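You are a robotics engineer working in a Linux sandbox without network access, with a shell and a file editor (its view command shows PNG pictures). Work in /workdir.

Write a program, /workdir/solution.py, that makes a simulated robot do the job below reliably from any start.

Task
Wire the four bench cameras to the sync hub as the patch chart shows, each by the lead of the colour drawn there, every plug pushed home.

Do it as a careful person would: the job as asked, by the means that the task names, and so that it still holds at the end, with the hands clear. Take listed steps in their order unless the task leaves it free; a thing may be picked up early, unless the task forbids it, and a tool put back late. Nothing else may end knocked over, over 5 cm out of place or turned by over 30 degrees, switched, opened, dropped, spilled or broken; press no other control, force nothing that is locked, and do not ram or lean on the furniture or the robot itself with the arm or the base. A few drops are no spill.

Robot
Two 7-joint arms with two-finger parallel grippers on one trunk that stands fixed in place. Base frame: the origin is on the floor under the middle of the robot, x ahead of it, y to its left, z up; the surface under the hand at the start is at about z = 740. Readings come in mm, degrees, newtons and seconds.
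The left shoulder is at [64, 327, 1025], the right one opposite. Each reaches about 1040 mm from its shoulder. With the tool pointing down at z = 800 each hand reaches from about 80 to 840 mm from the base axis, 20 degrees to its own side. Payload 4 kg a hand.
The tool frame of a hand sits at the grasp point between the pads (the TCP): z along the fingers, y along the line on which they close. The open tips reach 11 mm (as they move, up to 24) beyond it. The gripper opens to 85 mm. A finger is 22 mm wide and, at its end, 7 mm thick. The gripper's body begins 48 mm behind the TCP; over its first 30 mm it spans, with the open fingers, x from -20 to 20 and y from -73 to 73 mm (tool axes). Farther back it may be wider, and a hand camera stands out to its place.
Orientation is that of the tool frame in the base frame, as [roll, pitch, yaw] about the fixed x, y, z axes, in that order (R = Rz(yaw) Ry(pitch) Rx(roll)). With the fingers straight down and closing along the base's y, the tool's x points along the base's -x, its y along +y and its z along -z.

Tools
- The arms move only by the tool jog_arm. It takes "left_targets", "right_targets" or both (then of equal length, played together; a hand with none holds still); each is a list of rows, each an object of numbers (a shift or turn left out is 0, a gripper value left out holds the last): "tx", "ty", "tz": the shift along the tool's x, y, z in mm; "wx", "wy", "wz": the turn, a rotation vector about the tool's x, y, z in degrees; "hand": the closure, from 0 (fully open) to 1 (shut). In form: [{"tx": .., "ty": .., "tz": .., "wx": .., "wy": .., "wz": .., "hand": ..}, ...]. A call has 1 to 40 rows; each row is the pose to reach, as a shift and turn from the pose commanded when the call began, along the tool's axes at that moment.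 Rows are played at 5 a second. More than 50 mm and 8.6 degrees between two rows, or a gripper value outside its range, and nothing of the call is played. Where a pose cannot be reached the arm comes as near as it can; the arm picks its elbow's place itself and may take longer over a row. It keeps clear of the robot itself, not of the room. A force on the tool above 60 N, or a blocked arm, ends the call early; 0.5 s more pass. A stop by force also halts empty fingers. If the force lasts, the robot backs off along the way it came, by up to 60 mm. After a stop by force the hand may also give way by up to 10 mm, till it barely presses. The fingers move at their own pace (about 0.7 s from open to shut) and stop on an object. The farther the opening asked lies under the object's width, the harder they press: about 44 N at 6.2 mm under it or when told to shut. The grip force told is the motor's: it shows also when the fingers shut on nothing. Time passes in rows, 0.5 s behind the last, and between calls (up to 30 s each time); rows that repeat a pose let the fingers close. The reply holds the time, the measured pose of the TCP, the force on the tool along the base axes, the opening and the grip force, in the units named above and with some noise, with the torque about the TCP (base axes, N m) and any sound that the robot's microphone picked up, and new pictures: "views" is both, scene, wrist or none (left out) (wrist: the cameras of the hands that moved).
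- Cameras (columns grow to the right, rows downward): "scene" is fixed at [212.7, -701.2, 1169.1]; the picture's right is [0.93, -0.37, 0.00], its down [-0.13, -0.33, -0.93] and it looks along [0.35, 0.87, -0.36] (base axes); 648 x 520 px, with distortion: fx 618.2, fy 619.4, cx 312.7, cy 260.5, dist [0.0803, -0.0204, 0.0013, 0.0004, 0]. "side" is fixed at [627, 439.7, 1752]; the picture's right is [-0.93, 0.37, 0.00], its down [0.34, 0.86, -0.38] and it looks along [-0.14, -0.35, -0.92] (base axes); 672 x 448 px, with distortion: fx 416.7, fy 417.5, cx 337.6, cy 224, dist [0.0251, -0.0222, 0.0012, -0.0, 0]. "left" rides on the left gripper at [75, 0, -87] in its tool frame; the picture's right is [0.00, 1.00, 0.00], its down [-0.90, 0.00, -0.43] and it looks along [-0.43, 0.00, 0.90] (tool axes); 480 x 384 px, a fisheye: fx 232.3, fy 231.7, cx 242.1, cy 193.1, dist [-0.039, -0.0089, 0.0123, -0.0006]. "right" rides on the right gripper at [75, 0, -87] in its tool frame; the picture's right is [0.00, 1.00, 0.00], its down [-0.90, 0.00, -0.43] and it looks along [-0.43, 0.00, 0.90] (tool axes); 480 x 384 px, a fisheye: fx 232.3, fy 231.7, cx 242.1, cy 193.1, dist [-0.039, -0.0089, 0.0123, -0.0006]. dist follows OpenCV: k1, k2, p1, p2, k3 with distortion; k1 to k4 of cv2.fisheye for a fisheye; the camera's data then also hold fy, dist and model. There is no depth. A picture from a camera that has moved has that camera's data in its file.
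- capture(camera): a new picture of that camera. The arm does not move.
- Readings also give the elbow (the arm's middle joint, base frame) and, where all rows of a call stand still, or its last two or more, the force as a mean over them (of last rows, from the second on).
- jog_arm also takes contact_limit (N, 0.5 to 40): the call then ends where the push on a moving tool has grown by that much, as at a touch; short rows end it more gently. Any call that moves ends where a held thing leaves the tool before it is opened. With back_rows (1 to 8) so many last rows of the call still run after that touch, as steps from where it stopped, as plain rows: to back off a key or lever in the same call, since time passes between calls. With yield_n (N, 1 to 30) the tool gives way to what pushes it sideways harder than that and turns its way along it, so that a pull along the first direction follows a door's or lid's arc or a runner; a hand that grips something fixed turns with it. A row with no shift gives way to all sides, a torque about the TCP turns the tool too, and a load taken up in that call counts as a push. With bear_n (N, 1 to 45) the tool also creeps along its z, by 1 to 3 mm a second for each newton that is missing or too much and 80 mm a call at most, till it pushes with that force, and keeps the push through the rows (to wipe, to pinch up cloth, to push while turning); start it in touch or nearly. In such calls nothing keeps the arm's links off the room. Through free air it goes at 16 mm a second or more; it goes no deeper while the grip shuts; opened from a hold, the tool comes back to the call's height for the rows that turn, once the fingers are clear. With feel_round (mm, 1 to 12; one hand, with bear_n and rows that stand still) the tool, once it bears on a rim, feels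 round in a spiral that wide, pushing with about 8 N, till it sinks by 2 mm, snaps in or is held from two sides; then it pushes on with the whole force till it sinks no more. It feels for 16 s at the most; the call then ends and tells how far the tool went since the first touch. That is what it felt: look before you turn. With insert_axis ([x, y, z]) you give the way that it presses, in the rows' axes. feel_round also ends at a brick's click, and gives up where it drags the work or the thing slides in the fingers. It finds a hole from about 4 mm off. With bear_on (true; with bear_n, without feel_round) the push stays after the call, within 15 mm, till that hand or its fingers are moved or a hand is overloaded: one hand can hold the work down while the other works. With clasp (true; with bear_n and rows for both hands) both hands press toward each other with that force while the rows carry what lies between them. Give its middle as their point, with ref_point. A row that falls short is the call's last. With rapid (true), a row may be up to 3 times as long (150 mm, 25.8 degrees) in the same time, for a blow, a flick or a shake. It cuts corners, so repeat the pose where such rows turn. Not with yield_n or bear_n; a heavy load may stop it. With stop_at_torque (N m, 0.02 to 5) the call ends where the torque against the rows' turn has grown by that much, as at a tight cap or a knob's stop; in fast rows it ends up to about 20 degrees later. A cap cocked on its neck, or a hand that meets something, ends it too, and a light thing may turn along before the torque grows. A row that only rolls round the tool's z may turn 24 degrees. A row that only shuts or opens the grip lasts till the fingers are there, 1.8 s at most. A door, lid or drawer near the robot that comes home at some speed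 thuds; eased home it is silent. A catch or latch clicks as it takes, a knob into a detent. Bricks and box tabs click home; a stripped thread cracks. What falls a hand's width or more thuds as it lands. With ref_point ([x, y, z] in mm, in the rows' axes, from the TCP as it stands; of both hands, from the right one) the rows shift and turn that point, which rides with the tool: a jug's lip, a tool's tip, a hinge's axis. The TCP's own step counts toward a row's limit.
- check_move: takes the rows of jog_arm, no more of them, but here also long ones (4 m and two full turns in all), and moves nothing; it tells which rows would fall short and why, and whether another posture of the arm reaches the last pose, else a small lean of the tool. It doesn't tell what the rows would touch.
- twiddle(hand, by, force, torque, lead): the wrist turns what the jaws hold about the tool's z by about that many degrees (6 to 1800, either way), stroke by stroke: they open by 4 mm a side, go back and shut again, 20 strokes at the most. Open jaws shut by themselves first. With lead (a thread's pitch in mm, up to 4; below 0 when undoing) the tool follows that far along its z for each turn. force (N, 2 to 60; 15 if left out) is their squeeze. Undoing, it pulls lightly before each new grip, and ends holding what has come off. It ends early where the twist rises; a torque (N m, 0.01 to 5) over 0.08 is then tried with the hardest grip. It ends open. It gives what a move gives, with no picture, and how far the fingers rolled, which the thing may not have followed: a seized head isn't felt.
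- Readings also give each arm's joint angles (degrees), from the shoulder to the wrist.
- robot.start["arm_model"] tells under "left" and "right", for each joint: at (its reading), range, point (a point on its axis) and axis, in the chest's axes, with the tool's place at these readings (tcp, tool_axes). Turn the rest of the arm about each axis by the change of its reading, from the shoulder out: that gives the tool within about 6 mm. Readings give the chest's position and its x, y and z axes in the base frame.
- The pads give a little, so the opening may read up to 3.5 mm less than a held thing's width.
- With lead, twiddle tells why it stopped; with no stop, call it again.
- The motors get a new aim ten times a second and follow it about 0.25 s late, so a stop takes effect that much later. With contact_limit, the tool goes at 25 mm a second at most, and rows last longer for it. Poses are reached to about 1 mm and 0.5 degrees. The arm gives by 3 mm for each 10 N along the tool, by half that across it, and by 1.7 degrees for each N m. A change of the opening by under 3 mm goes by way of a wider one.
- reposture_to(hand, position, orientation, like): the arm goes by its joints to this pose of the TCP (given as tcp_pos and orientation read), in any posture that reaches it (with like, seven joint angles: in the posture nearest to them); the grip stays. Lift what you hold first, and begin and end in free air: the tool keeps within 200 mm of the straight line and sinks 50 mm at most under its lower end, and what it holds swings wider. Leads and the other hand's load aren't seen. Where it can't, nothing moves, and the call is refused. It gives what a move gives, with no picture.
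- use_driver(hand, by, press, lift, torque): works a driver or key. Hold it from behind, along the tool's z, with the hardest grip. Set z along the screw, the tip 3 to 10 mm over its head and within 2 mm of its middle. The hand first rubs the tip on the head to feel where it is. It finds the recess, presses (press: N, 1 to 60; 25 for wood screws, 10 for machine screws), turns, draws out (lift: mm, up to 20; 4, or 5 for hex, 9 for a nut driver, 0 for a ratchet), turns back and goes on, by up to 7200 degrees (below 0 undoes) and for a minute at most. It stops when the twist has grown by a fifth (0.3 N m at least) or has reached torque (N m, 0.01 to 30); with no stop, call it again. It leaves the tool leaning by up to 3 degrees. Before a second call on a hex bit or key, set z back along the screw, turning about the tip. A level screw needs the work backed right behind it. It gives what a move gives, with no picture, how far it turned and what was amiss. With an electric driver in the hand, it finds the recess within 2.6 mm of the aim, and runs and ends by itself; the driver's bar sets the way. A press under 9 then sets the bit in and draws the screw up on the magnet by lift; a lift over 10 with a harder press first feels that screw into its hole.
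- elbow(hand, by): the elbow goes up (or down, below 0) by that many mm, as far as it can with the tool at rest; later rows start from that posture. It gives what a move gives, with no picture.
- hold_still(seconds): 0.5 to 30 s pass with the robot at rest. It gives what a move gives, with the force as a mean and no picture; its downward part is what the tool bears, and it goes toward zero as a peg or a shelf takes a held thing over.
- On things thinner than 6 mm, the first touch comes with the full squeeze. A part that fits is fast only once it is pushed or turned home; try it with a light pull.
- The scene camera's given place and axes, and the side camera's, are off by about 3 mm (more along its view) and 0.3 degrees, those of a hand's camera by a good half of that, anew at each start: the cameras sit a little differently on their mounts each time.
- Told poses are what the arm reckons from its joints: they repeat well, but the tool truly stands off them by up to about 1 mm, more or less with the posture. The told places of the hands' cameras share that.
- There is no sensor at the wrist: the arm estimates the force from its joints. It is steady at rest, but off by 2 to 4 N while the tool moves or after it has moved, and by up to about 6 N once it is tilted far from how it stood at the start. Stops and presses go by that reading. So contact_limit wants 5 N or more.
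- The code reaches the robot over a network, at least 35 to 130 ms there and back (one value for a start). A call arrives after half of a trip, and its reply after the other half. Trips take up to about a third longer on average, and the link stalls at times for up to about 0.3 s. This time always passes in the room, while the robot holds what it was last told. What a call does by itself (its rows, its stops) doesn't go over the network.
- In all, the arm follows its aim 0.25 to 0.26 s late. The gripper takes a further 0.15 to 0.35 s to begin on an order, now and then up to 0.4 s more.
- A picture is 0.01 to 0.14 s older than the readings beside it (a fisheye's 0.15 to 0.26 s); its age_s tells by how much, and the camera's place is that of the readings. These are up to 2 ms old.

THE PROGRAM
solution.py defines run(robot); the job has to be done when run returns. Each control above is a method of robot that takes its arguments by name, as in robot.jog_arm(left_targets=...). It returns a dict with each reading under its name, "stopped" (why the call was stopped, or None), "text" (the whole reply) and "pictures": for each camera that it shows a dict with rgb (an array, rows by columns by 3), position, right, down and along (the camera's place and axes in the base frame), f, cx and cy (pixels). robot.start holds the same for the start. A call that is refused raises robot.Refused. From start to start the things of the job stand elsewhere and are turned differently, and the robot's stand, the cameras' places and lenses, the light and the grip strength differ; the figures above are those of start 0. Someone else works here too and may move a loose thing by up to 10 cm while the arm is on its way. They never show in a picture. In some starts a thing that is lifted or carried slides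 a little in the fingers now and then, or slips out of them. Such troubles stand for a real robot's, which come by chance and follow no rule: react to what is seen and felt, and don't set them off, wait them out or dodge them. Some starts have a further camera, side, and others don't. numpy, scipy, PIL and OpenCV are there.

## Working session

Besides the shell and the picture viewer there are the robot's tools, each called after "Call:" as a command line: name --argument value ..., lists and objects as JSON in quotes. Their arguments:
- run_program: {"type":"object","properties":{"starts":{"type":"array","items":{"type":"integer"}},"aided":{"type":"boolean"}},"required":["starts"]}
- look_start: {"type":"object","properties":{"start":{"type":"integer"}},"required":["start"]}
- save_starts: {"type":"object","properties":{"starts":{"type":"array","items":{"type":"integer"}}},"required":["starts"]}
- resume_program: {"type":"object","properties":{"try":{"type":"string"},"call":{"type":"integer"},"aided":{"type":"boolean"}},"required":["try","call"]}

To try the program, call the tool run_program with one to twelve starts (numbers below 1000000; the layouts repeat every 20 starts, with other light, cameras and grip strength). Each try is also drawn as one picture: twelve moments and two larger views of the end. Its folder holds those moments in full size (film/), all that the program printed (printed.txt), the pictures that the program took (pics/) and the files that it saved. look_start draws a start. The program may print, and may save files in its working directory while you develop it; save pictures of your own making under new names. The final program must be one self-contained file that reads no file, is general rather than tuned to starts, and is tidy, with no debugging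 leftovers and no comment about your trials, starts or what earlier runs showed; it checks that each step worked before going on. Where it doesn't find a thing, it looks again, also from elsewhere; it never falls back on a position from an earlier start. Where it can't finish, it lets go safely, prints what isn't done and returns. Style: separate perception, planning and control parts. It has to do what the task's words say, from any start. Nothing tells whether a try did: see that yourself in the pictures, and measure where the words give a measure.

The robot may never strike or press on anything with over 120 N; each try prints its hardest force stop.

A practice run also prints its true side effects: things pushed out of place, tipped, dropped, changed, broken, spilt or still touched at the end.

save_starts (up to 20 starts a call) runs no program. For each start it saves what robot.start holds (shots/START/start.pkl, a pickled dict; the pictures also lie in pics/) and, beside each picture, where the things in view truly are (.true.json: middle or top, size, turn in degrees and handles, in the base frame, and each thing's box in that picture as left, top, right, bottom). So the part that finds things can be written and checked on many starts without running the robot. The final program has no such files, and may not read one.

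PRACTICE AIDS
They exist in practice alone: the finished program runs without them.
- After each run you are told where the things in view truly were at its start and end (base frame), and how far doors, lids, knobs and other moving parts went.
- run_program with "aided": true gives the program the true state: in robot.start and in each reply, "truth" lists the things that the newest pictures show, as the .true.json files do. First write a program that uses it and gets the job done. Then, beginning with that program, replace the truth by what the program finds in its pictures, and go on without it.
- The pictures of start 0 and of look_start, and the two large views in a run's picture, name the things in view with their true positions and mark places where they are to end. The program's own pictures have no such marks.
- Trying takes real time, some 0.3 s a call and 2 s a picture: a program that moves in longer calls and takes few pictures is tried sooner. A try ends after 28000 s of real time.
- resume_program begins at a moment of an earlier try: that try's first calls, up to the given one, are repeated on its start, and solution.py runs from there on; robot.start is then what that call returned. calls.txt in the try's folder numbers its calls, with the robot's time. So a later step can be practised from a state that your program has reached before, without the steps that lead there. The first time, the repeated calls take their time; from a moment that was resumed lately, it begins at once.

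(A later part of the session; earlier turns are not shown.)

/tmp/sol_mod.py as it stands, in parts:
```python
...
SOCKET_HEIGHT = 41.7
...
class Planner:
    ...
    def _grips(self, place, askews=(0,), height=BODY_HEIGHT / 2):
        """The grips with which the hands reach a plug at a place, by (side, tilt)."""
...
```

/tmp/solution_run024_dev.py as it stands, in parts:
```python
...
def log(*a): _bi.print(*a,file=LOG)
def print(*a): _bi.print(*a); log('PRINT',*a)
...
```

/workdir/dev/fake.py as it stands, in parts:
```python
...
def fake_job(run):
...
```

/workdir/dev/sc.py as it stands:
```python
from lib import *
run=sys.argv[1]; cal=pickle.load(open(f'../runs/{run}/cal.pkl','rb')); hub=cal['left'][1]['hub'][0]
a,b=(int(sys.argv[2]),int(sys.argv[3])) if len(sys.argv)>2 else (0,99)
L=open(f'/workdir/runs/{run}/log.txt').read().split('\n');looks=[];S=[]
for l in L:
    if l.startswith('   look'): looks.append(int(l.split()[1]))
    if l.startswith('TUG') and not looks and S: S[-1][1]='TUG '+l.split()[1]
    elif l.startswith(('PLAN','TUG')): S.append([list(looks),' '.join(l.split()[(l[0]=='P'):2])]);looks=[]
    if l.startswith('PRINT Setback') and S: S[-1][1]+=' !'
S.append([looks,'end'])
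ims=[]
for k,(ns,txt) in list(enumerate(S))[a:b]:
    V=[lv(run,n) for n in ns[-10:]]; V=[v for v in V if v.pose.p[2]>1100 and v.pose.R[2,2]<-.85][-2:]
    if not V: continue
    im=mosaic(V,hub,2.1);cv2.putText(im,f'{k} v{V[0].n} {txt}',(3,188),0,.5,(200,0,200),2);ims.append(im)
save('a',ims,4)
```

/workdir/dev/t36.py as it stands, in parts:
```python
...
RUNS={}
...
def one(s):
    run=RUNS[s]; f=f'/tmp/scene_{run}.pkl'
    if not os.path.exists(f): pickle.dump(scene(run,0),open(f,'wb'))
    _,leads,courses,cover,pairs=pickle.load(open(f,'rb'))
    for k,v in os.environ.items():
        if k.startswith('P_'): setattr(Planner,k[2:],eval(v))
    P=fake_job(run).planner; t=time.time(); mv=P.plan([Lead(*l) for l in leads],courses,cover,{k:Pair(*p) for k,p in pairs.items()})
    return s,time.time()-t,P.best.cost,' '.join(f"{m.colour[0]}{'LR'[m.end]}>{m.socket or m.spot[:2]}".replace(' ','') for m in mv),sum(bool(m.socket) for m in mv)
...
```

```bash
cd /workdir; cat parts/70_arm.py parts/75_hand.py
```

```text
# ======================================================================================
# Control: one arm
# ======================================================================================

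WORK_POSTURE = [-10, 20, -40, 90, 15, 75, 150]
MOST_ROWS = 40


class Setback(Exception):
    """A step failed in a way that a new look and a new plan may mend."""


class Slip(Setback):
    """A plug that was held has left the fingers."""


class Stuck(Exception):
    """The job can't go on."""


def closure(opening):
    return float(np.interp(opening, [0, 15, 26, 43, 60, 85], [1, 0.82, 0.7, 0.5, 0.3, 0]))


class Arm:
    """Moves one hand by poses in the base frame and takes its pictures."""

    def __init__(self, robot, side):
        self.robot, self.side, self.sign = robot, side, SIDES[side]
        self.reply = robot.start
        self.reach = Reach(robot.start, side)
        self.calibration = Calibration()
        self.heard = Counter()
        self.shut = False

    def _call(self, control, **arguments):
        reply = getattr(self.robot, control)(**arguments)
        self.reply = {**self.reply, **reply}
        for sounds in re.findall(r"^heard(.*)", reply["text"], re.MULTILINE):
            self.heard.update(re.findall(r"\w+", sounds))
        return not reply["stopped"]

    def _reading(self, name):
        return self.reply[f"{self.side}_{name}"]

    @property
    def pose(self):
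        return Pose(np.array(self._reading("tcp_pos"), float), turn("xyz", self._reading("orientation")))

    @property
    def force(self):
        return np.array(self._reading("contact_force"), float)

    @property
    def joints(self):
        return np.array(self._reading("joint angles"), float)

    @property
    def elbow(self):
        return np.array(self._reading("elbow"), float)

    @property
    def opening(self):
        return float(self._reading("width"))

    def _steps(self, path, step, spin):
        """Poses along a path, no more than a step and a spin apart."""
        poses = []
        for start, goal in zip((self.pose, *path), path):
            distance, angle = start.gap(goal)
            count = int(max(1, np.ceil(distance / step), np.ceil(angle / spin)))
            poses += [start.toward(goal, k / count) for k in range(1, count + 1)]
        return poses

    def _row(self, pose, opening):
        change = self.pose.inverse() @ pose
        values = [*change.p, *Rotation.from_matrix(change.R).as_rotvec(degrees=True)]
        row = dict(zip(("tx", "ty", "tz", "wx", "wy", "wz"), map(float, values)))
        return row if opening is None else {**row, "hand": closure(opening)}

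    def _play(self, rows, **options):
        return self._call("jog_arm", **{f"{self.side}_targets": rows}, **options)

    def move(self, *path, step=40.0, spin=8.0, opening=None, rest=0, **options):
        """Go through the poses and stay for so many rows; returns whether nothing stopped the hand."""
        poses = self._steps(path, step, spin)
        poses += poses[-1:] * rest
        return all(self._play([self._row(pose, opening) for pose in poses[k:k + MOST_ROWS]], **options)
                   for k in range(0, len(poses), MOST_ROWS))

    def go(self, *path, **options):
        """Move through free air, and make sure that the hand got there."""
        if not self.move(*path, **options):
            raise Setback(f"the {self.side} hand was stopped: {self.reply['stopped']}")
        distance, angle = self.pose.gap(path[-1])
        if distance > 8 or angle > 5:
            raise Setback(f"the {self.side} hand fell short of its goal")

    def settle(self, goal, tolerance=1.0):
        """Take out what the motors left of the way to a pose."""
        for _ in range(3):
            distance, angle = self.pose.gap(goal)
            if distance + 0.5 * angle < tolerance:
                break
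            self.move(goal, rest=1)

    def grip(self, opening):
        self.shut = opening < BODY_HEIGHT
        self._play([{"hand": closure(opening)}] * 3)

    def unwind(self):
        """Take the posture with the elbow up and the wrist in mid range, unless the arm has it."""
        if self.joints[1] < 0 or self.joints[6] < 0:
            with suppress(self.robot.Refused):
                self._call("reposture_to", hand=self.side, position=self.pose.p.tolist(),
                           orientation=[180, 0, 180], like=WORK_POSTURE)

    def look(self):
        self._call("capture", camera=self.side)
        return View(self.reply["pictures"][self.side], self.pose, self.opening).correct(self.calibration.mount)

    def look_from(self, tool, opening=None):
        if self.pose.gap(tool)[0] > 5 or opening is not None:
            self.move(tool, opening=opening, rest=2)
        return self.look()


# ======================================================================================
# Control: handling a plug
# ======================================================================================


class Hand(Arm):
    """Takes a plug from the table, and pushes it into a socket or lays it down."""

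    LIFT = 65.0  # carries a plug over the plugs and cables that are in their sockets
    SLIP = 2.5  # a plug that has slid more than this in the fingers is taken anew
    RELEASE = 19.5  # an opening that keeps the fingers off the neighbouring plugs
    WIDE = 34.0  # an opening in which a plug that its cable turns doesn't jam
    NARROW = 18.5  # an opening that lets no other cable in beside the plug
    SQUEEZE = 7.0  # the opening asked for to hold a plug with the full force
    AIMS = [(0, 0), (0, 2.5), (0, -2.5), (2.5, 0), (-2.5, 0), (0, 5), (0, -5)]

    def __init__(self, robot, side):
        super().__init__(robot, side)
        self.colour = None
        self.held = None  # the held plug's pose in the tool frame
        self.advance = None  # where the picture showed its front when it was taken

    @property
    def bench(self):
        return BenchMap(self.calibration.fixtures["hub"])

    def socket(self, name):
        """A socket's pose as this arm reckons it: a camera's by its letter, a port's by number."""
        fixtures = self.calibration.fixtures
        return fixtures.get(name) if name in LETTERS else fixtures["hub"].shifted(y=-port_offset(int(name)))

    def pick(self, colour, plug, grip, seated, obstacles):
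        for attempt in range(3):
            plug, view = self._sight(colour, plug, grip, seated)
            grip = grip.with_room(plug, obstacles, self.reach, self.bench)
            if not grip:
                raise Setback(f"there is no room for the hand at the {colour} plug")
            across = leads_across(view, colour, plug, 5)
            if len(across) < 2:
                break
            if np.ptp(across) > 20 or attempt == 2:
                raise Setback(f"the {colour} plug lies under another lead")
            plug = self._draw_out(plug, grip, across)
        crowded = len(leads_across(view, colour, plug, 17)) > 2 and not grip.askew
        self._take(colour, plug, grip.on(plug), self.NARROW if crowded else grip.opening)
        self.advance = plug_advance(self.look(), colour, self.pose @ self.held)
        if self.advance is None:
            self.held = None
            raise Setback(f"the {colour} plug doesn't show between the fingers")
        room = min(0.0, -35 - self.bench.place(plug)[0])
        self._carry(self.pose.moved(self.LIFT * UP + room * self.bench.frame.R[:, 0]), step=18)

    def _sight(self, colour, plug, grip, seated):
        """Stop over a plug; returns where it lies now, and the picture."""
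        for _ in range(2):
            self.go(grip.on(plug).moved(HOVER * UP), opening=grip.opening, rest=2)
            view = self.look()
            found = [pose for _, pose in find_plugs(view, colour, self.bench, seated)]
            nearest = min(found, key=lambda pose: sum(pose.gap(plug)), default=None)
            distance, angle = nearest.gap(plug) if nearest else (np.inf, np.inf)
            if distance > 35 or angle > 25:
                raise Setback(f"the {colour} plug isn't where it was")
            plug = nearest
            if distance < 8 and angle < 8:
                break
        return plug, view

    def _draw_out(self, plug, grip, across):
        """Slide a plug from under a lead that lies across it, held by the end that is free."""
        if across.mean() > -BODY_LENGTH / 2:
            hold, way = np.clip(across.min() - 3, -18, 0), across.min() - NOSE_LENGTH - 20
        else:
            hold, way = np.clip(across.max() + 31, 0, 20), across.max() + BODY_LENGTH + 30
        self._close_at(grip.on(plug.shifted(x=hold)), self.NARROW)
        start = self.pose
        self.move(start.moved(2 * UP + way * plug.R[:, 0]), step=5, contact_limit=8)
        plug = plug.moved((self.pose.p - start.p) * [1, 1, 0])
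        self.withdraw()
        return plug

    def tug(self, tug):
        """Take a cable, draw it along above the other leads, and lay it down."""
        self.go(tug.start.moved(HOVER * UP), opening=tug.OPENING, rest=2)
        offset = cable_offset(self.look(), tug.colour, Pose.level([*tug.start.p[:2], TABLE_Z + 5], tug.start.yaw))
        if offset is None:
            raise Setback(f"the {tug.colour} cable isn't where it was")
        self._close_at(tug.start.shifted(y=offset), tug.OPENING, 0.0)
        if not 0.8 < self.opening < 3 * CABLE_RADIUS:
            raise Setback(f"the fingers shut at {self.opening} mm, not on the {tug.colour} cable")
        for tool in tug.path:
            if not self.move(tool, step=8, spin=5, contact_limit=8):
                break
        self.move(self.pose.moved((tug.start.p[2] + 5 - self.pose.p[2]) * UP), step=8, contact_limit=8)
        self.withdraw()

    def _close_at(self, tool, opening, squeeze=SQUEEZE):
        """Lower the open fingers to a pose and shut them; a cable may keep them a little higher."""
        self.go(tool.moved(22 * UP), opening=opening, rest=2 * (abs(opening - self.opening) > 2))
        self.settle(tool.moved(22 * UP), 1.5)
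        self.move(tool, step=8, contact_limit=10)
        above = self.pose.p[2] - tool.p[2]
        if above > 5.5:
            raise Setback(f"something is in the way of the {self.side} hand's fingers")
        self.settle(tool.moved(max(above, 0) * UP), 1.2)
        self.grip(squeeze)

    def _take(self, colour, plug, tool, opening):
        """Close on a plug's sides and note how it sits in the hand."""
        self._close_at(tool, opening)
        if abs(self.opening - BODY_WIDTH) > 0.9:
            raise Setback(f"the fingers shut at {self.opening} mm, not on the {colour} plug's sides")
        between = Pose.level([*self.pose.p[:2], plug.p[2]], self.pose.yaw)
        middle = between.local(plug.world([-BODY_LENGTH / 2, 0, 0]))[0]
        self.colour, self.held = colour, self.pose.inverse() @ between.shifted(x=middle + BODY_LENGTH / 2)

    def _carry(self, *path, step=25, **options):
        try:
            self.go(*path, step=step, **options)
        finally:
            if self.opening < BODY_HEIGHT - 3:
                self.held = None
        if self.held is None:
            raise Slip(f"the {self.colour} plug slipped out of the fingers")

    def put_down(self, place):
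        tool = self.bench.plug_at(place) @ self.held.inverse()
        self._carry(tool.moved(self.LIFT * UP), tool.moved(15 * UP))
        self.move(tool, step=5, contact_limit=8)
        self.withdraw(self.WIDE)

    def let_go(self, place):
        """Lay down what the hand still holds, and take it clear."""
        try:
            if self.held:
                self.put_down(place)
        except Setback as setback:
            print(f"Setback: {setback}.")
        self.withdraw()

    def withdraw(self, opening=RELEASE):
        """Open the fingers and rise clear of the leads."""
        if self.shut:
            self.grip(max(opening, self.opening + 4.5))
        self.held = None
        if self.pose.p[2] < SOCKET_Z + 70:
            back = -unit(self.pose.R[:, 1] @ turn("z", 90))
            self.move(self.pose.moved(25 * UP + 4 * back), self.pose.moved(70 * UP + 30 * back), step=18, rest=2)

    def plug_in(self, socket):
        """Put the held plug into a socket, let go of it and see that it is home."""
        ahead, home = socket.R[:, 0], socket @ self.held.inverse()
        self._carry(home.moved(17 * UP - 80 * ahead), home.moved(6 * UP - 34 * ahead), rest=2)
        self._check_grip()
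        if not any(self._enter(socket.shifted(y=y, z=z)) for y, z in self.AIMS):
            raise Setback(f"the {self.colour} plug doesn't go into its socket")
        self.withdraw()
        self.see_home(self.colour, socket, self.look())

    def _sits_as_taken(self):
        advance = plug_advance(self.look(), self.colour, self.pose @ self.held)
        return advance is not None and abs(advance - self.advance) <= self.SLIP

    def _check_grip(self):
        if not self._sits_as_taken():
            raise Setback(f"the {self.colour} plug has slid in the fingers")

    def _depth(self, socket):
        return socket.local((self.pose @ self.held).p)[0]

    def _enter(self, aim):
        """Try the nose at one aim; push on if it goes in, else draw back."""
        ahead, home = aim.R[:, 0], aim @ self.held.inverse()
        before = home.moved(-(NOSE_LENGTH + 4) * ahead)
        self._carry(before, step=10)
        self.settle(before)
        start = self.pose
        snaps = self.heard["snap"]
        self.move(home.moved(-2 * ahead), step=3, contact_limit=14)
        if self._depth(aim) > 4 - NOSE_LENGTH:
            guided = self.pose.p - start.p
            self._push(aim, guided - ahead * (guided @ ahead))
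            if self.heard["snap"] > snaps or (self._depth(aim) > -3 and self._sits_as_taken()):
                return True
        self._carry(before.moved(-2 * ahead), step=5)
        self._check_grip()
        return False

    def _push(self, socket, sideways=0.0):
        beyond = (14 - self._depth(socket)) * socket.R[:, 0]
        self.move(self.pose.moved(beyond + sideways), step=2.5, contact_limit=20)

    def see_home(self, colour, socket, view, doubted=False):
        """Take hold of a plug again and push it if it is in doubt or shows a gap to its socket."""
        for most_gap in (-np.inf if doubted else 1.7, 2.6, 3.2):
            advance = plug_advance(view, colour, socket.shifted(x=-4))
            if advance is not None and 4 - advance < most_gap:
                return
            if advance is None or most_gap > 3:
                raise Setback(f"the {colour} plug isn't home")
            plug = socket.shifted(x=advance - 4)
            self.go(Grip().on(plug).moved(70 * UP), opening=self.RELEASE + 2)
            self._take(colour, plug, Grip().on(plug), self.RELEASE + 2)
            self._push(socket)
            self.withdraw()
            view = self.look()
```

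```bash
cd /workdir/dev; cat fake.py; cat lib.py | head -40; export OMP_NUM_THREADS=1; time V=1 python3 t36.py; nproc; free -m
```

```text
from lib import *
import types,re
WIR={'A':('yellow',3),'B':('red',5),'C':('green',2),'D':('blue',4)}
def fake_job(run):
    s=int(run.split('start')[1])%20
    st=pickle.load(open(f'../shots/{s}/start.pkl','rb'))
    station=Station(types.SimpleNamespace(start=st))
    cal=pickle.load(open(f'../runs/{run}/cal.pkl','rb'))
    for k,h in station.hands.items():
        h.calibration.mount=cal[k][0]; h.calibration.fixtures={n:Pose(*p) for n,p in cal[k][1].items()}
    station.hub=station.hands['left'].calibration.fixtures['hub']
    return Job(station,WIR)
def bench_views(run):
    L=open(f'/workdir/runs/{run}/log.txt').read().split('\n');looks=[];S=[]
    for l in L:
        if l.startswith('   look'): looks.append(int(l.split()[1]))
        if l.startswith(('PLAN','TUG')): S.append(looks);looks=[]
    S.append(looks);out=[]
    for ns in S:
        V=[lv(run,n) for n in ns[-10:]]; V=[v for v in V if v.pose.p[2]>990 and v.pose.R[2,2]<-.85]
        out.append(V)
    return out
def draw_tug(job,tug,V):
    hub=job.station.hub.p; im=mosaic(V[:2],hub,1.25)
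    px=lambda p:(int((500-(p[1]-hub[1]))/1.25),int((30-(p[0]-hub[0]))/1.25))
    if tug:
        cv2.arrowedLine(im,px(tug.start.p),px(tug.path[-1].p),(255,0,255),1)
        for T in (tug.start,tug.path[-1]):
            for s in (1,-1): cv2.polylines(im,[np.array([px(T.world([x,s*y,0])) for x,y in ((-11,8),(11,8),(11,15),(-11,15))])],True,(0,0,0),1)
        cv2.putText(im,f'{tug.colour} {tug.side} {tug.start.yaw:.0f} {tug.path[-1].yaw:.0f}',(5,320),0,.6,(200,0,200),2)
    return im
def plan_tug(job,V,colour,end=None):
    job.views=V; job.finds={c:job._find(c) for c in job.sockets}
    got=[]
    job.station.use=lambda side:types.SimpleNamespace(tug=got.append)
    if colour is None: colour=[c for c,f in job.finds.items() if not f.whole][0]
    job.tug_planner.tried=[]
    job._tug(colour,None if end is None else job._lead(colour).places[end])
    return got[0] if got else None
_se=Planner._search
def _se2(self,*a):
    self.best=_se(self,*a); return self.best
Planner._search=_se2
import sys,glob,pickle,time,json,os
src=''.join(open(f).read() for f in sorted(glob.glob('/workdir/parts/*.py')))
open('/tmp/sol_mod.py','w').write(src)
sys.path.insert(0,'/tmp')
from sol_mod import *
np.set_printoptions(precision=2,suppress=True,linewidth=170)
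def lv(run,n,corr=True):
    d=pickle.load(open(f'/workdir/runs/{run}/v{n:03d}.pkl','rb'))
    v=View(d['pic'],Pose(*d['tool']),d['opening'])
    if corr: v.correct(d['mount'])
    v.side=d['side'];v.truth=d.get('truth');v.opening=d['opening'];v.t=d['t'];v.n=n
    return v
def allv(run): return [lv(run,int(os.path.basename(f)[1:4])) for f in sorted(glob.glob(f'/workdir/runs/{run}/v[0-9]*.pkl'))]
def save(name,ims,cols=4,sc=1):
    ims=[cv2.resize(np.ascontiguousarray(i),None,fx=sc,fy=sc,interpolation=cv2.INTER_CUBIC) if sc!=1 else i for i in ims]
    ims=[np.repeat(i[...,None],3,2) if i.ndim==2 else i for i in ims]
    h=max(i.shape[0] for i in ims);w=max(i.shape[1] for i in ims)
    ims=[np.pad(np.clip(i,0,255).astype(np.uint8),((0,h-i.shape[0]),(0,w-i.shape[1]),(0,0))) for i in ims]
    while len(ims)%cols: ims.append(ims[0]*0)
    cv2.imwrite(f'/workdir/view/{name}.png',np.vstack([np.hstack(ims[i:i+cols]) for i in range(0,len(ims),cols)])[...,::-1])
def plug_truth(things):
    out=[]
    for t in things:
        if t['name'].endswith('plug'):
            P=Pose.level(t['centre'],t['yaw']+90); out.append((t['name'].split()[0],P.shifted(x=12.5),t['tilt']))
    return out
def start_truth(s):
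    seen={}
    for f in glob.glob(f'/workdir/shots/{s%20}/pics/*.true.json'):
        for t in json.load(open(f))['things']: seen[(t['name'],tuple(t['centre']))]=t
    return plug_truth(seen.values())
def rough7(s): return {k:Pose(*p) for k,p in pickle.load(open('/workdir/dev/rough7.pkl','rb'))[s].items()}
def crop(v,P,img=None,r=22,sc=8,draw=()):
    c=v.project(P).round().astype(int); o=c-r
    im=np.pad(v.rgb if img is None else np.repeat(np.clip(img,0,255)[...,None],3,2).astype(np.uint8),((r,r),(r,r),(0,0)))[c[1]:c[1]+2*r,c[0]:c[0]+2*r]
    im=cv2.resize(im,None,fx=sc,fy=sc,interpolation=cv2.INTER_CUBIC)
    for pose,col in draw:
        for piece in PLUG_PIECES:
            q=((v.project(pose.world(piece))-o+.5)*sc-.5).astype(np.int32)
            cv2.polylines(im,[cv2.convexHull(q)],True,col,1)
0 21.0 yR>3 gR>(-230,0) gL>2 gR>C yL>A bL>4 rL>(-190,64) rR>5 rL>B bR>D
1 42.0 yR>(-190,-64) bL>4 bR>(-190,-224) rL>(-150,64) rR>5 rL>B bR>D yR>(-230,-32) gR>(-110,0) gL>2 gR>C yR>3 yL>A
2 22.0 bL>4 yR>3 rL>(-70,-64) rR>(-150,-160) rL>B rR>5 bR>D gR>(-70,64) gL>(-230,128) gR>C gL>2 yL>A
3 23.8 yR>3 bL>4 rL>(-150,64) rR>5 rL>B bR>D gR>(-230,0) yL>(-230,96) gL>2 gR>C yL>A
4 23.4 bL>4 yR>3 gR>(-70,-64) gL>2 gR>C yL>A rL>(-110,0) rR>5 rL>B bR>D
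5 26.9 bR>(-70,-192) bL>(-70,-96) yR>3 bL>4 rL>(-230,32) rR>5 rL>B bR>D gR>(-150,320) yL>A gR>(-230,0) gL>2 gR>C
6 34.1 yR>3 bL>(-110,32) rL>(-190,0) bL>4 bR>D rR>(-190,-288) rR>5 rL>B gR>(-70,64) gL>(-230,128) gR>C gL>2 yL>A
7 23.2 yR>3 bL>4 rR>(-150,-384) rL>(-70,-352) bR>D gR>(-150,0) gL>2 gR>C yL>A rL>(-230,0) rR>5 rL>B
8 23.2 yR>3 bL>4 rL>(-150,0) rR>5 rL>B bR>D gR>(-70,-96) gL>2 gR>C yL>A
9 30.0 bR>(-190,-192) bL>(-150,-64) yR>3 bL>4 rL>(-190,96) rR>5 rL>B bR>D gR>(-230,0) gL>2 gR>C yL>A
10 23.4 bL>4 yR>3 yL>(-150,192) gR>(-70,-64) gL>2 gR>C yL>A rL>(-110,0) rR>5 rL>B bR>D
11 18.8 yR>3 bL>4 gR>(-70,-64) gL>2 gR>C yL>A rL>(-70,96) rR>5 rL>B bR>D
12 32.1 bR>(-150,-224) yR>3 yL>(-70,192) bL>4 gR>(-110,-64) gL>2 gR>C yL>A rL>(-190,64) rR>5 rL>B bR>D
13 20.1 yR>3 bL>4 rL>(-70,64) rR>5 rL>B bR>D gR>(-230,0) gL>2 gR>C yL>A
14 22.5 bL>4 yR>3 gR>(-150,288) gR>(-110,-64) gL>2 gR>C yL>A rL>(-230,64) rR>5 rL>B bR>D
15 21.7 yR>3 bL>4 gR>(-70,64) gL>(-150,96) gR>C gL>2 yL>A rL>(-70,96) rR>5 rL>B bR>D
16 31.0 bL>(-150,-32) bR>(-70,-128) bL>4 yR>3 rL>(-70,64) rR>5 rL>B bR>D gR>(-190,-64) gL>2 gR>C yL>A
17 27.5 bR>(-110,-224) bL>4 yR>3 rL>(-70,64) rR>5 rL>B bR>D gR>(-70,64) gL>(-230,128) gR>C gL>2 yL>A
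18 32.4 yR>(-190,-64) bL>(-70,64) yR>3 bL>4 gR>(-150,0) gL>2 gR>C rR>(-150,-288) rL>(-70,96) rR>5 rL>B bR>D yL>A
19 24.2 bL>4 yR>3 yL>(-70,256) rL>(-70,96) rR>5 rL>B bR>D gL>(-110,384) gR>(-230,0) gL>2 gR>C yL>A
0:21.0 1:42.0 2:22.0 3:23.8 4:23.4 5:26.9 6:34.1 7:23.2 8:23.2 9:30.0 10:23.4 11:18.8 12:32.1 13:20.1 14:22.5 15:21.7 16:31.0 17:27.5 18:32.4 19:24.2 | mean 26.17 time 11.4
1
               total        used        free      shared  buff/cache   available
Mem:            3984         377        3375          13         483        3607
Swap:              0           0           0
real	1m58.992s
user	3m46.718s
sys	0m0.264s
```

```bash
cd /workdir; cat > dev/stat.sh <<'E'
#!/bin/bash
# per-run: layout, run, steps, tugs, pops, setbacks
cd /workdir; for r in "$@"; do for d in runs/${r}_start*; do s=${d##*start}; [ -f $d/log.txt ] || continue; printf "%02d %s:%s/%st/%sp/%ss%s\n" $((s%20)) $s $(grep -c '^PLAN' $d/log.txt) $(grep -c '^TUG' $d/log.txt) $(grep -c 'pop' $d/log.txt) $(grep -c 'PRINT Setback' $d/log.txt) $(grep -q 'All four' $d/log.txt || echo FAIL); done; done | sort -s -k1,1 | awk '{if($1!=p)printf "\n%s ",$1; p=$1; printf " %s",$2} END{print ""}' | sed 's,/0[tps],,g'
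E
chmod +x dev/stat.sh; dev/stat.sh 016 019 020 024 026
```

```text
 100:1FAIL 120:10 140:11/1t
01  61:14/1s 81:14/1t 101:16/1t/1p/1s 121:15 141:13
02  62:10 102:1FAIL 122:12/2s 142:10
03  83:11 143:11
04  64:14/1t/2s 84:16/2t/2s 104:15/2t 124:16/1t/2s
05  105:11
06  66:11/1t/1s 86:22/4t/4s 106:12 126:14/1t 146:12
07  87:14/1s 127:12 147:12
08  68:17/1t/5s 108:12 148:12/1s
09  69:15/1t/3s 89:16/1t/5s 109:0FAIL 129:17/1t/1p/4s 149:30/16t/3p/4sFAIL
10  110:11 150:11
11  111:10
12  72:11 92:11 112:11 132:11
13  73:11/1s 113:10
14  74:13/1t/2s 114:10
15  75:14/15t/1p/2s 95:10 155:11
16  96:13/1t 116:14/1t
17  77:12 97:12 117:12
18  78:15/1t/1p/2s 98:14 118:19/2t/1p/4s 158:15/1s
19  99:12 159:14/1s
```

```bash
cd /workdir/dev; cat > t42.py <<'E'
# first plans with a wider zone and both hands knowing B and C
import t36,sol_mod,fake,os,sys
from fake import *
from multiprocessing import Pool
sol_mod.ZONE=float(os.environ.get('Z',205))
_fj=fake.fake_job
def fj(run):
    job=_fj(run)
    if os.environ.get('BOTH','1')=='1':
        for n in 'BC': job.known[n]=(job.known[n][0],['left','right'])
    return job
t36.fake_job=fj
if __name__=='__main__':
    R=[t36.one(s) for s in ([int(a) for a in sys.argv[1:]] or sorted(t36.RUNS))]
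    for r in R: print(r[0],f'{r[2]:.1f}',r[3])
    print('mean',np.mean([r[2] for r in R]).round(2),'time',np.mean([r[1] for r in R]).round(1))
E
export OMP_NUM_THREADS=1; python3 t42.py; python3 - <<'E'
import sys; sys.path.insert(0,'/workdir/dev')
from fake import *
import t36,sol_mod
sol_mod.ZONE=400
for s in range(20):
    job=fake_job(t36.RUNS[s]); P=job.planner
    f=lambda n,side:[t for (sd,t) in P._grips(job.known[n][0],height=SOCKET_HEIGHT) if sd==side]
    print(s,job.station.hub.p[:2].round(),'B by right',f('B','right'),'C by left',f('C','left'))
E
```

```text
0 21.0 yR>3 gR>(-230,0) gL>2 gR>C yL>A bL>4 rL>(-190,64) rR>5 rL>B bR>D
1 42.0 yR>(-190,-64) bL>4 bR>(-190,-224) rL>(-150,64) rR>5 rL>B bR>D yR>(-230,-32) gR>(-110,0) gL>2 gR>C yR>3 yL>A
2 22.0 bL>4 yR>3 gR>(-70,64) gL>(-110,160) gR>C gL>2 yL>A rL>(-70,-64) rR>(-230,-128) rL>B rR>5 bR>D
3 23.8 yR>3 bL>4 rL>(-150,64) rR>5 rL>B bR>D gR>(-230,0) yL>(-230,96) gL>2 gR>C yL>A
4 23.4 bL>4 yR>3 gR>(-70,-64) gL>2 gR>C yL>A rL>(-110,0) rR>5 rL>B bR>D
5 26.9 bR>(-70,-192) bL>(-70,-96) yR>3 bL>4 rL>(-230,32) rR>5 rL>B bR>D gR>(-150,320) yL>A gR>(-230,0) gL>2 gR>C
6 34.1 yR>3 bL>(-110,32) rL>(-190,0) bL>4 bR>D rR>(-190,-288) rR>5 rL>B gR>(-70,64) gL>(-230,128) gR>C gL>2 yL>A
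7 22.8 yR>3 bL>4 rL>(-190,-320) bR>D gR>(-150,0) gL>2 gR>C yL>A rL>(-110,0) rR>5 rL>B
8 23.2 yR>3 bL>4 rL>(-150,0) rR>5 rL>B bR>D gR>(-70,-96) gL>2 gR>C yL>A
9 30.0 bR>(-190,-192) bL>(-150,-64) yR>3 bL>4 rL>(-190,96) rR>5 rL>B bR>D gR>(-230,0) gL>2 gR>C yL>A
10 23.4 bL>4 yR>3 yL>(-150,192) gR>(-70,-64) gL>2 gR>C yL>A rL>(-110,0) rR>5 rL>B bR>D
11 18.8 yR>3 bL>4 gR>(-70,-64) gL>2 gR>C yL>A rL>(-70,96) rR>5 rL>B bR>D
12 32.1 bR>(-150,-224) yR>3 yL>(-70,192) bL>4 gR>(-110,-64) gL>2 gR>C yL>A rL>(-190,64) rR>5 rL>B bR>D
13 20.1 yR>3 bL>4 rL>(-70,64) rR>5 rL>B bR>D gR>(-230,0) gL>2 gR>C yL>A
14 22.5 bL>4 yR>3 gR>(-150,288) gR>(-110,-64) gL>2 gR>C yL>A rL>(-230,64) rR>5 rL>B bR>D
15 21.7 yR>3 bL>4 gR>(-70,64) gL>(-150,96) gR>C gL>2 yL>A rL>(-70,96) rR>5 rL>B bR>D
16 31.0 bL>(-150,-32) bR>(-70,-128) bL>4 yR>3 rL>(-70,64) rR>5 rL>B bR>D gR>(-190,-64) gL>2 gR>C yL>A
17 27.5 bR>(-110,-224) bL>4 yR>3 rL>(-70,64) rR>5 rL>B bR>D gR>(-70,64) gL>(-230,128) gR>C gL>2 yL>A
18 32.4 yR>(-190,-64) bL>(-70,64) yR>3 bL>4 gR>(-150,0) gL>2 gR>C rR>(-150,-288) rL>(-70,96) rR>5 rL>B bR>D yL>A
19 24.2 bL>4 yR>3 yL>(-70,256) rL>(-70,96) rR>5 rL>B bR>D gL>(-110,384) gR>(-230,0) gL>2 gR>C yL>A
mean 26.15 time 12.4
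0 [661.  80.] B by right [] C by left [15]
1 [559.  80.] B by right [] C by left [15, 5]
2 [610. -19.] B by right [15] C by left []
3 [559. -20.] B by right [15, 5] C by left [15]
4 [509.  79.] B by right [] C by left [15, 5]
5 [510. -68.] B by right [15, 5] C by left [15]
6 [559. -20.] B by right [15, 5] C by left [15]
7 [559. -20.] B by right [15, 5] C by left [15]
8 [609. -20.] B by right [15] C by left []
9 [709.  30.] B by right [] C by left []
10 [660.  29.] B by right [] C by left []
11 [709.  30.] B by right [] C by left []
12 [660.  32.] B by right [] C by left []
13 [659.  80.] B by right [] C by left [15]
14 [510. -70.] B by right [15, 5] C by left [15]
15 [560. -20.] B by right [15, 5] C by left [15]
16 [ 509. -119.] B by right [15, 5] C by left []
17 [609. -70.] B by right [15, 5] C by left []
18 [710.  30.] B by right [] C by left []
19 [659. -70.] B by right [15] C by left []
```

```bash
cd /workdir; diff -rq parts /tmp/parts_v7; cat dev/ed.py; cd dev; python3 sc.py 024_start129 0 12
```

```text
import os
def sub(p,*pairs):
    p=os.path.join('/workdir',p); s=open(p).read()
    for a,b in pairs:
        assert s.count(a)==1,(p,a,s.count(a))
        s=s.replace(a,b)
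    open(p,'w').write(s)
def between(p,a,b,new):
    p=os.path.join('/workdir',p); s=open(p).read()
    assert s.count(a)==1,(p,a,s.count(a))
    i=s.index(a); j=s.index(b,i) if b else len(s)
    open(p,'w').write(s[:i]+new+s[j:])
```

View /workdir/view/a.png

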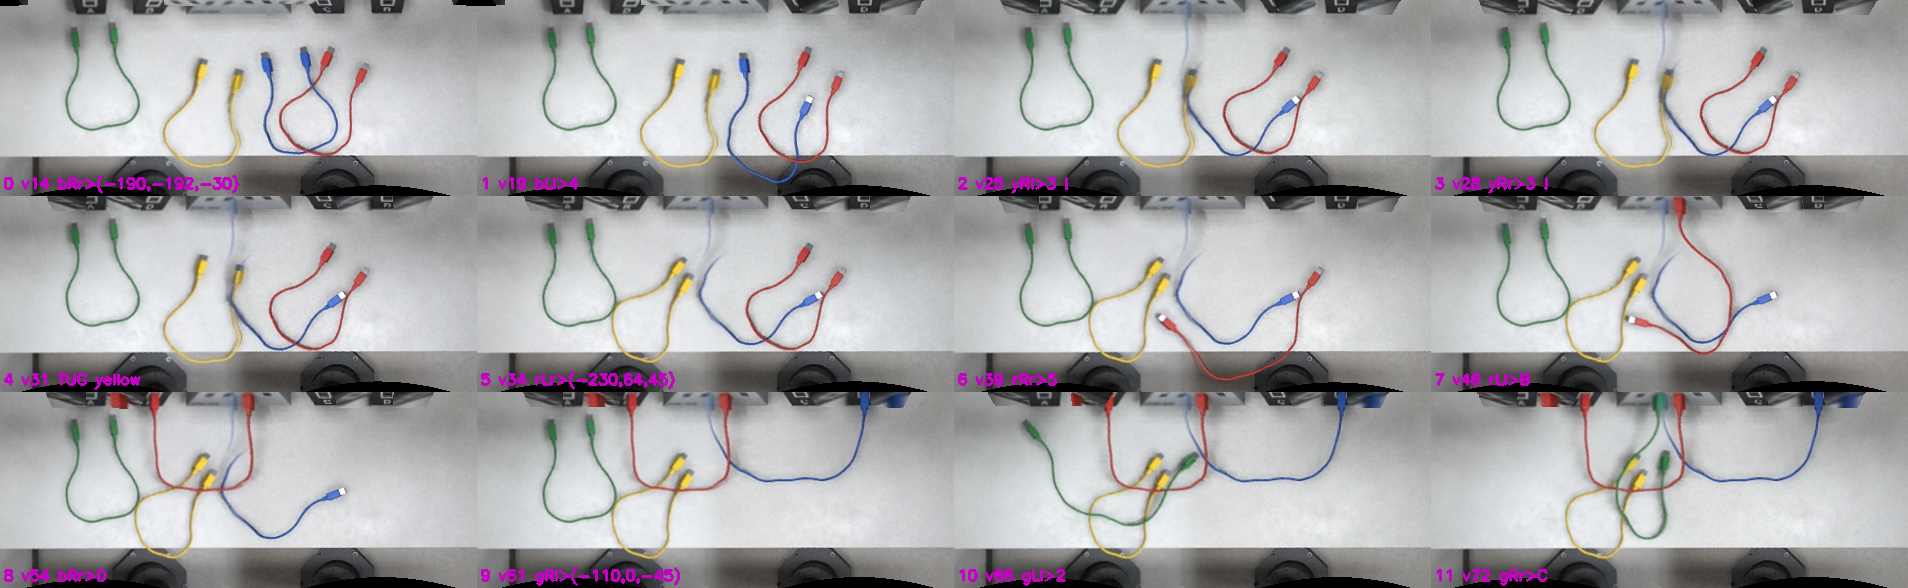

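```bash
cd /workdir; awk '/^TUG/{n++} n>=1&&n<=3' runs/026_start149/log.txt | grep -v '^SCENE\|^PAIRS\|^PLAN\|mem' | sed 's/ E \[.*\] j \[[^]]*\]//' | cut -c1-170; cat parts/67_tug.py
```

```text
TUG yellow ('left', (-114, 56, -8), (-216, 136, -8))
   #264 l 444.1 10 [594.6  85.4 839.5] -8.3 F [-1.4  0.8  1.2] w 15.6
   look 85 left
   #266 l 445.2 2 [596.6  90.4 786.8] -7.8 F [-1.8  0.5 -0.6] w 15.6
   #267 l 446.7 3 [595.6  90.8 764.8] -8.3 F [-0.4 -0.3  1.1] w 15.6 contact_limit
   #268 l 448.5 3 [595.6  90.9 764.8] -8.3 F [-0.4 -0.9 -0.2] w 4.8
   #269 l 450.1 4 [591.4  96.5 774.7] -7.9 F [ 2.4  0.6 -1.4] w 4.8 contact_limit stopped in row 3 (left hand): the force on the tool changed by as much as was asked; the
   #270 l 450.9 1 [591.5  96.2 769.8] -7.9 F [ 3.8 -1.4  0.7] w 4.8 contact_limit
   #271 l 452.5 3 [589.5  96.1 768.9] -7.9 F [-1.1  1.3  0.5] w 19.6
   #272 l 454.5 7 [559.9 100.4 839.4] -7.9 F [-1.2  0.4  1. ] w 19.6
   #273 l 457.1 10 [ 585.7  329.4 1025. ] -0.3 F [-1.3  0.4  0.5] w 19.6
   look 86 left
   look 87 right
TUG yellow ('right', (-172, 0, -70), (-194, -128, -70))
   #276 r 460.8 11 [536.7  30.1 839.8] -70.2 F [ 0.4  0.2 -0.9] w 15.6
   look 88 right
   #278 r 461.9 2 [533.7  28.2 786.7] -70.2 F [-1.6  1.6 -0.9] w 15.6
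   #279 r 463.4 3 [534.   28.8 767.6] -70.2 F [-2.8 -0.4  4.8] w 16.1 contact_limit
   #280 r 465.3 3 [534.6  29.  768.1] -70.2 F [-1.3 -0.3  4.4] w 4.0
   #281 r 467.0 4 [531.9   3.1 776.8] -70.2 F [ 1.3  1.  -1.6] w 4.0 contact_limit
   #282 r 469.7 13 [529.3 -37.  781.6] -70.0 F [ 3.4  2.7 -1.8] w 4.0 contact_limit stopped in row 7 (right hand): the force on the tool changed by as much as was asked; 
   #283 r 470.8 2 [530.3 -36.5 770.2] -70.0 F [ 2.3  3.1 -0.2] w 4.0 contact_limit
   #284 r 473.4 3 [530.8 -35.9 770.7] -70.0 F [ 0.3  1.3 -1.5] w 19.9
   #285 r 475.4 7 [518.3  -8.7 837.8] -70.1 F [0.3 1.1 0.5] w 19.9
   #286 r 478.2 11 [ 585.4 -270.5 1025.1] 0.0 F [-0.4  0.5 -0.5] w 19.9
   look 89 left
   look 90 right
TUG yellow ('right', (-126, -77, -14), (-252, -45, -14))
   #289 r 481.8 10 [582.2 -46.4 839.6] -13.8 F [0.4 0.4 0.7] w 15.6
   look 91 right
   #291 r 483.0 2 [583.7 -43.5 786.8] -14.3 F [-1.1  1.9 -0.2] w 15.6
   #292 r 484.4 3 [584.3 -43.9 768. ] -14.4 F [2.3 2.7 3.6] w 16.1 contact_limit
   #293 r 485.4 2 [584.4 -43.9 768. ] -14.0 F [3.3 1.8 3.3] w 16.1
   #294 r 486.4 2 [583.8 -44.1 768.1] -14.1 F [3.2 3.5 3.6] w 16.1
   #295 r 488.2 3 [583.9 -43.4 768.5] -14.1 F [4.7 2.8 3.1] w 3.1
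   #296 r 489.9 4 [577.1 -42.  779.3] -14.5 F [3.6 2.8 1.8] w 3.1 contact_limit stopped in row 4 (right hand): the force on the tool changed by as much as was asked; the 
   #297 r 490.9 2 [578.7 -41.1 771.9] -14.5 F [3.8 2.1 2.9] w 3.1 contact_limit
   #298 r 493.4 3 [579.5 -41.1 771.3] -14.6 F [-2.4 -0.2  0.6] w 19.2
   #299 r 495.4 7 [549.4 -34.8 838.6] -14.6 F [ 5.   2.1 -2.2] w 19.2
   #300 r 498.0 10 [ 582.5 -270.1 1024.4] 0.1 F [ 0.3  1.7 -0.3] w 19.2
   look 92 left
   look 93 right


# ======================================================================================
# Planning: freeing a plug by its cable
# ======================================================================================


@dataclass
class Tug:
    """A hand takes a cable at one tool pose and draws it through others, so that its plug follows."""

    colour: str
    side: str
    start: Pose
    path: list

    OPENING = 16.0


class TugPlanner:
    """Finds where to take a cable and where to draw it so that its plug comes to lie in the open.

    A pull is (cost, the fingers' heading, their stops); a stop is (point, height, turn so far).
    """

    PULLS = list(itertools.product((60, 90, 130), (0, 30, -30, 60, -60, 90, -90), (0, 45, -45, 90, -90)))
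    STIFF_LENGTH = 70.0  # a plug turns with the fingers if they hold its cable this near to its front
    BEND_RADIUS = 25.0  # a cable that is bent more tightly flings its plug aside when it is let go

    def __init__(self, reaches, bench):
        self.reaches, self.bench = reaches, bench
        self.tried = []

    def _holds(self, cells, course, others, anchors):
        """Bits of cable on the table, as (cost, way from the plug's front, middle, direction away from it)."""
        ways = TRACE_STEP * np.arange(len(course))
        for k in np.flatnonzero((ways >= 60) & (ways < min(330, ways[-1] - 10)))[::2]:
            bit = close_to(cells, course[k:k + 1], 7)
            if len(bit) < 5:
                continue
            middle, away = bit.mean(), np.exp(1j * np.angle(course[k + 2] - course[k - 2]))
            if middle.real > 8 - BENCH_DEPTH and all(abs(middle - anchor) > 100 for anchor in anchors):
                room = np.abs(np.r_[others, course[np.abs(ways - ways[k]) > 40]] - middle).min()
                tries = sum(abs(middle - earlier) < 15 for earlier in self.tried)
                yield ways[k] / 120 + np.clip((22 - room) / 3, 0, 5) + tries, ways[k], middle, away

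    def _strained(self, way, point, away, anchors):
        """Whether too little cable is left between the fingers and a socket for an easy bend."""
        spans = np.array(anchors) - point
        bends = np.abs(np.angle(spans / away))
        return (np.abs(spans) + self.BEND_RADIUS * (bends - np.sin(bends)) > LEAD_LENGTH - way).any()

    def _drags(self, cells, course, others, anchors):
        """The pulls that drag a plug over the table."""
        def astray(point, nearest, farthest):
            return max(point.real - nearest, farthest - point.real, abs(point.imag) - 430, 0) / 25

        for cost, way, middle, away in self._holds(cells, course, others, anchors):
            for length, swing, spin in self.PULLS:
                goal, turned = middle + length * away * np.exp(1j * np.radians(swing)), np.exp(1j * np.radians(spin))
                if (goal.real < 15 - BENCH_DEPTH or (spin and way > self.STIFF_LENGTH)
                        or self._strained(way, goal, away * turned, anchors)):
                    continue
                to_front = (course[0] - middle) * turned
                if way > self.STIFF_LENGTH:
                    to_front = (course[0] - goal) * min((0.3 * abs(to_front) + 0.7 * way) / abs(course[0] - goal), 1)
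                body = goal + to_front * (1 - BODY_LENGTH / 2 / abs(to_front))
                outcome = (3 * likely_cover(others, body) + astray(body, -70, -240) + astray(goal, -60, -250)
                           + max(abs(np.angle(to_front, deg=True)) - 45, 0) / 40
                           + max(50 - abs(goal + to_front - course[0]), 0) / 10)
                effort = length / 200 + abs(swing) / 100 + abs(spin) / 150
                stops = (middle, 0, 0), (0.8 * middle + 0.2 * goal, 15, 0.2 * spin), (goal, 15, spin)
                yield cost + outcome + effort, np.angle(away, deg=True), stops

    def _hauls(self, cells, course, others, anchors, outward):
        """The pulls that lift a plug from below the table's edge and swing it in, to the outward side."""
        hanging = np.full(max(int(LEAD_LENGTH / TRACE_STEP) - len(course), 0), course[0])
        for cost, way, middle, away in self._holds(cells, np.r_[hanging, course], others, anchors):
            heading, home = np.angle(away, deg=True), course[-1].imag
            spin, height = wrap(-90 * outward - heading), min(0.8 * way, 170)
            yield cost, heading, ((middle, 0, 0), (complex(-150, (middle.imag + home) / 2), height, spin / 2),
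                                  (complex(-150, home + 125 * outward), height, spin),
                                  (complex(-220, home + 50 * outward), 30, spin))

    def _tool(self, point, height, yaw):
        place = self.bench.frame.world([point.real, point.imag, FINGER_REACH + 0.3 + height])
        return Pose(place, tool_axes(self.bench.frame.yaw + yaw, 0))

    def plan(self, colour, cells, course, others, anchors, outward, obstacles):
        """The best tug, or None. course is the lead's trace from the plug on; outward is 1 for a left plug."""
        lead = cells, course, others, anchors
        hangs = course[0].real < 10 - BENCH_DEPTH and len(close_to(cells, course, 15)) > 0.85 * len(cells)
        pulls = self._hauls(*lead, outward) if hangs else self._drags(*lead)
        for _, heading, stops in sorted(pulls, key=lambda pull: pull[0]):
            sides = sorted(SIDES, key=lambda side: -SIDES[side] * stops[0][0].imag)
            for side, yaw in itertools.product(sides, sorted((wrap(heading), wrap(heading + 180)), key=abs)):
                tools = [self._tool(point, height, yaw + spin) for point, height, spin in stops]
                if (all(abs(yaw + spin) <= 110 and SIDES[side] * point.imag > -ZONE for point, _, spin in stops)
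                        and all(obstacles.clear_of(tool, Tug.OPENING) for tool in tools)
                        and self.reaches[side].reaches(self.bench.frame, *tools, tools[0].moved(HOVER * UP))):
                    self.tried.append(stops[0][0])
                    return Tug(colour, side, tools[0], tools[1:])
        return None
```

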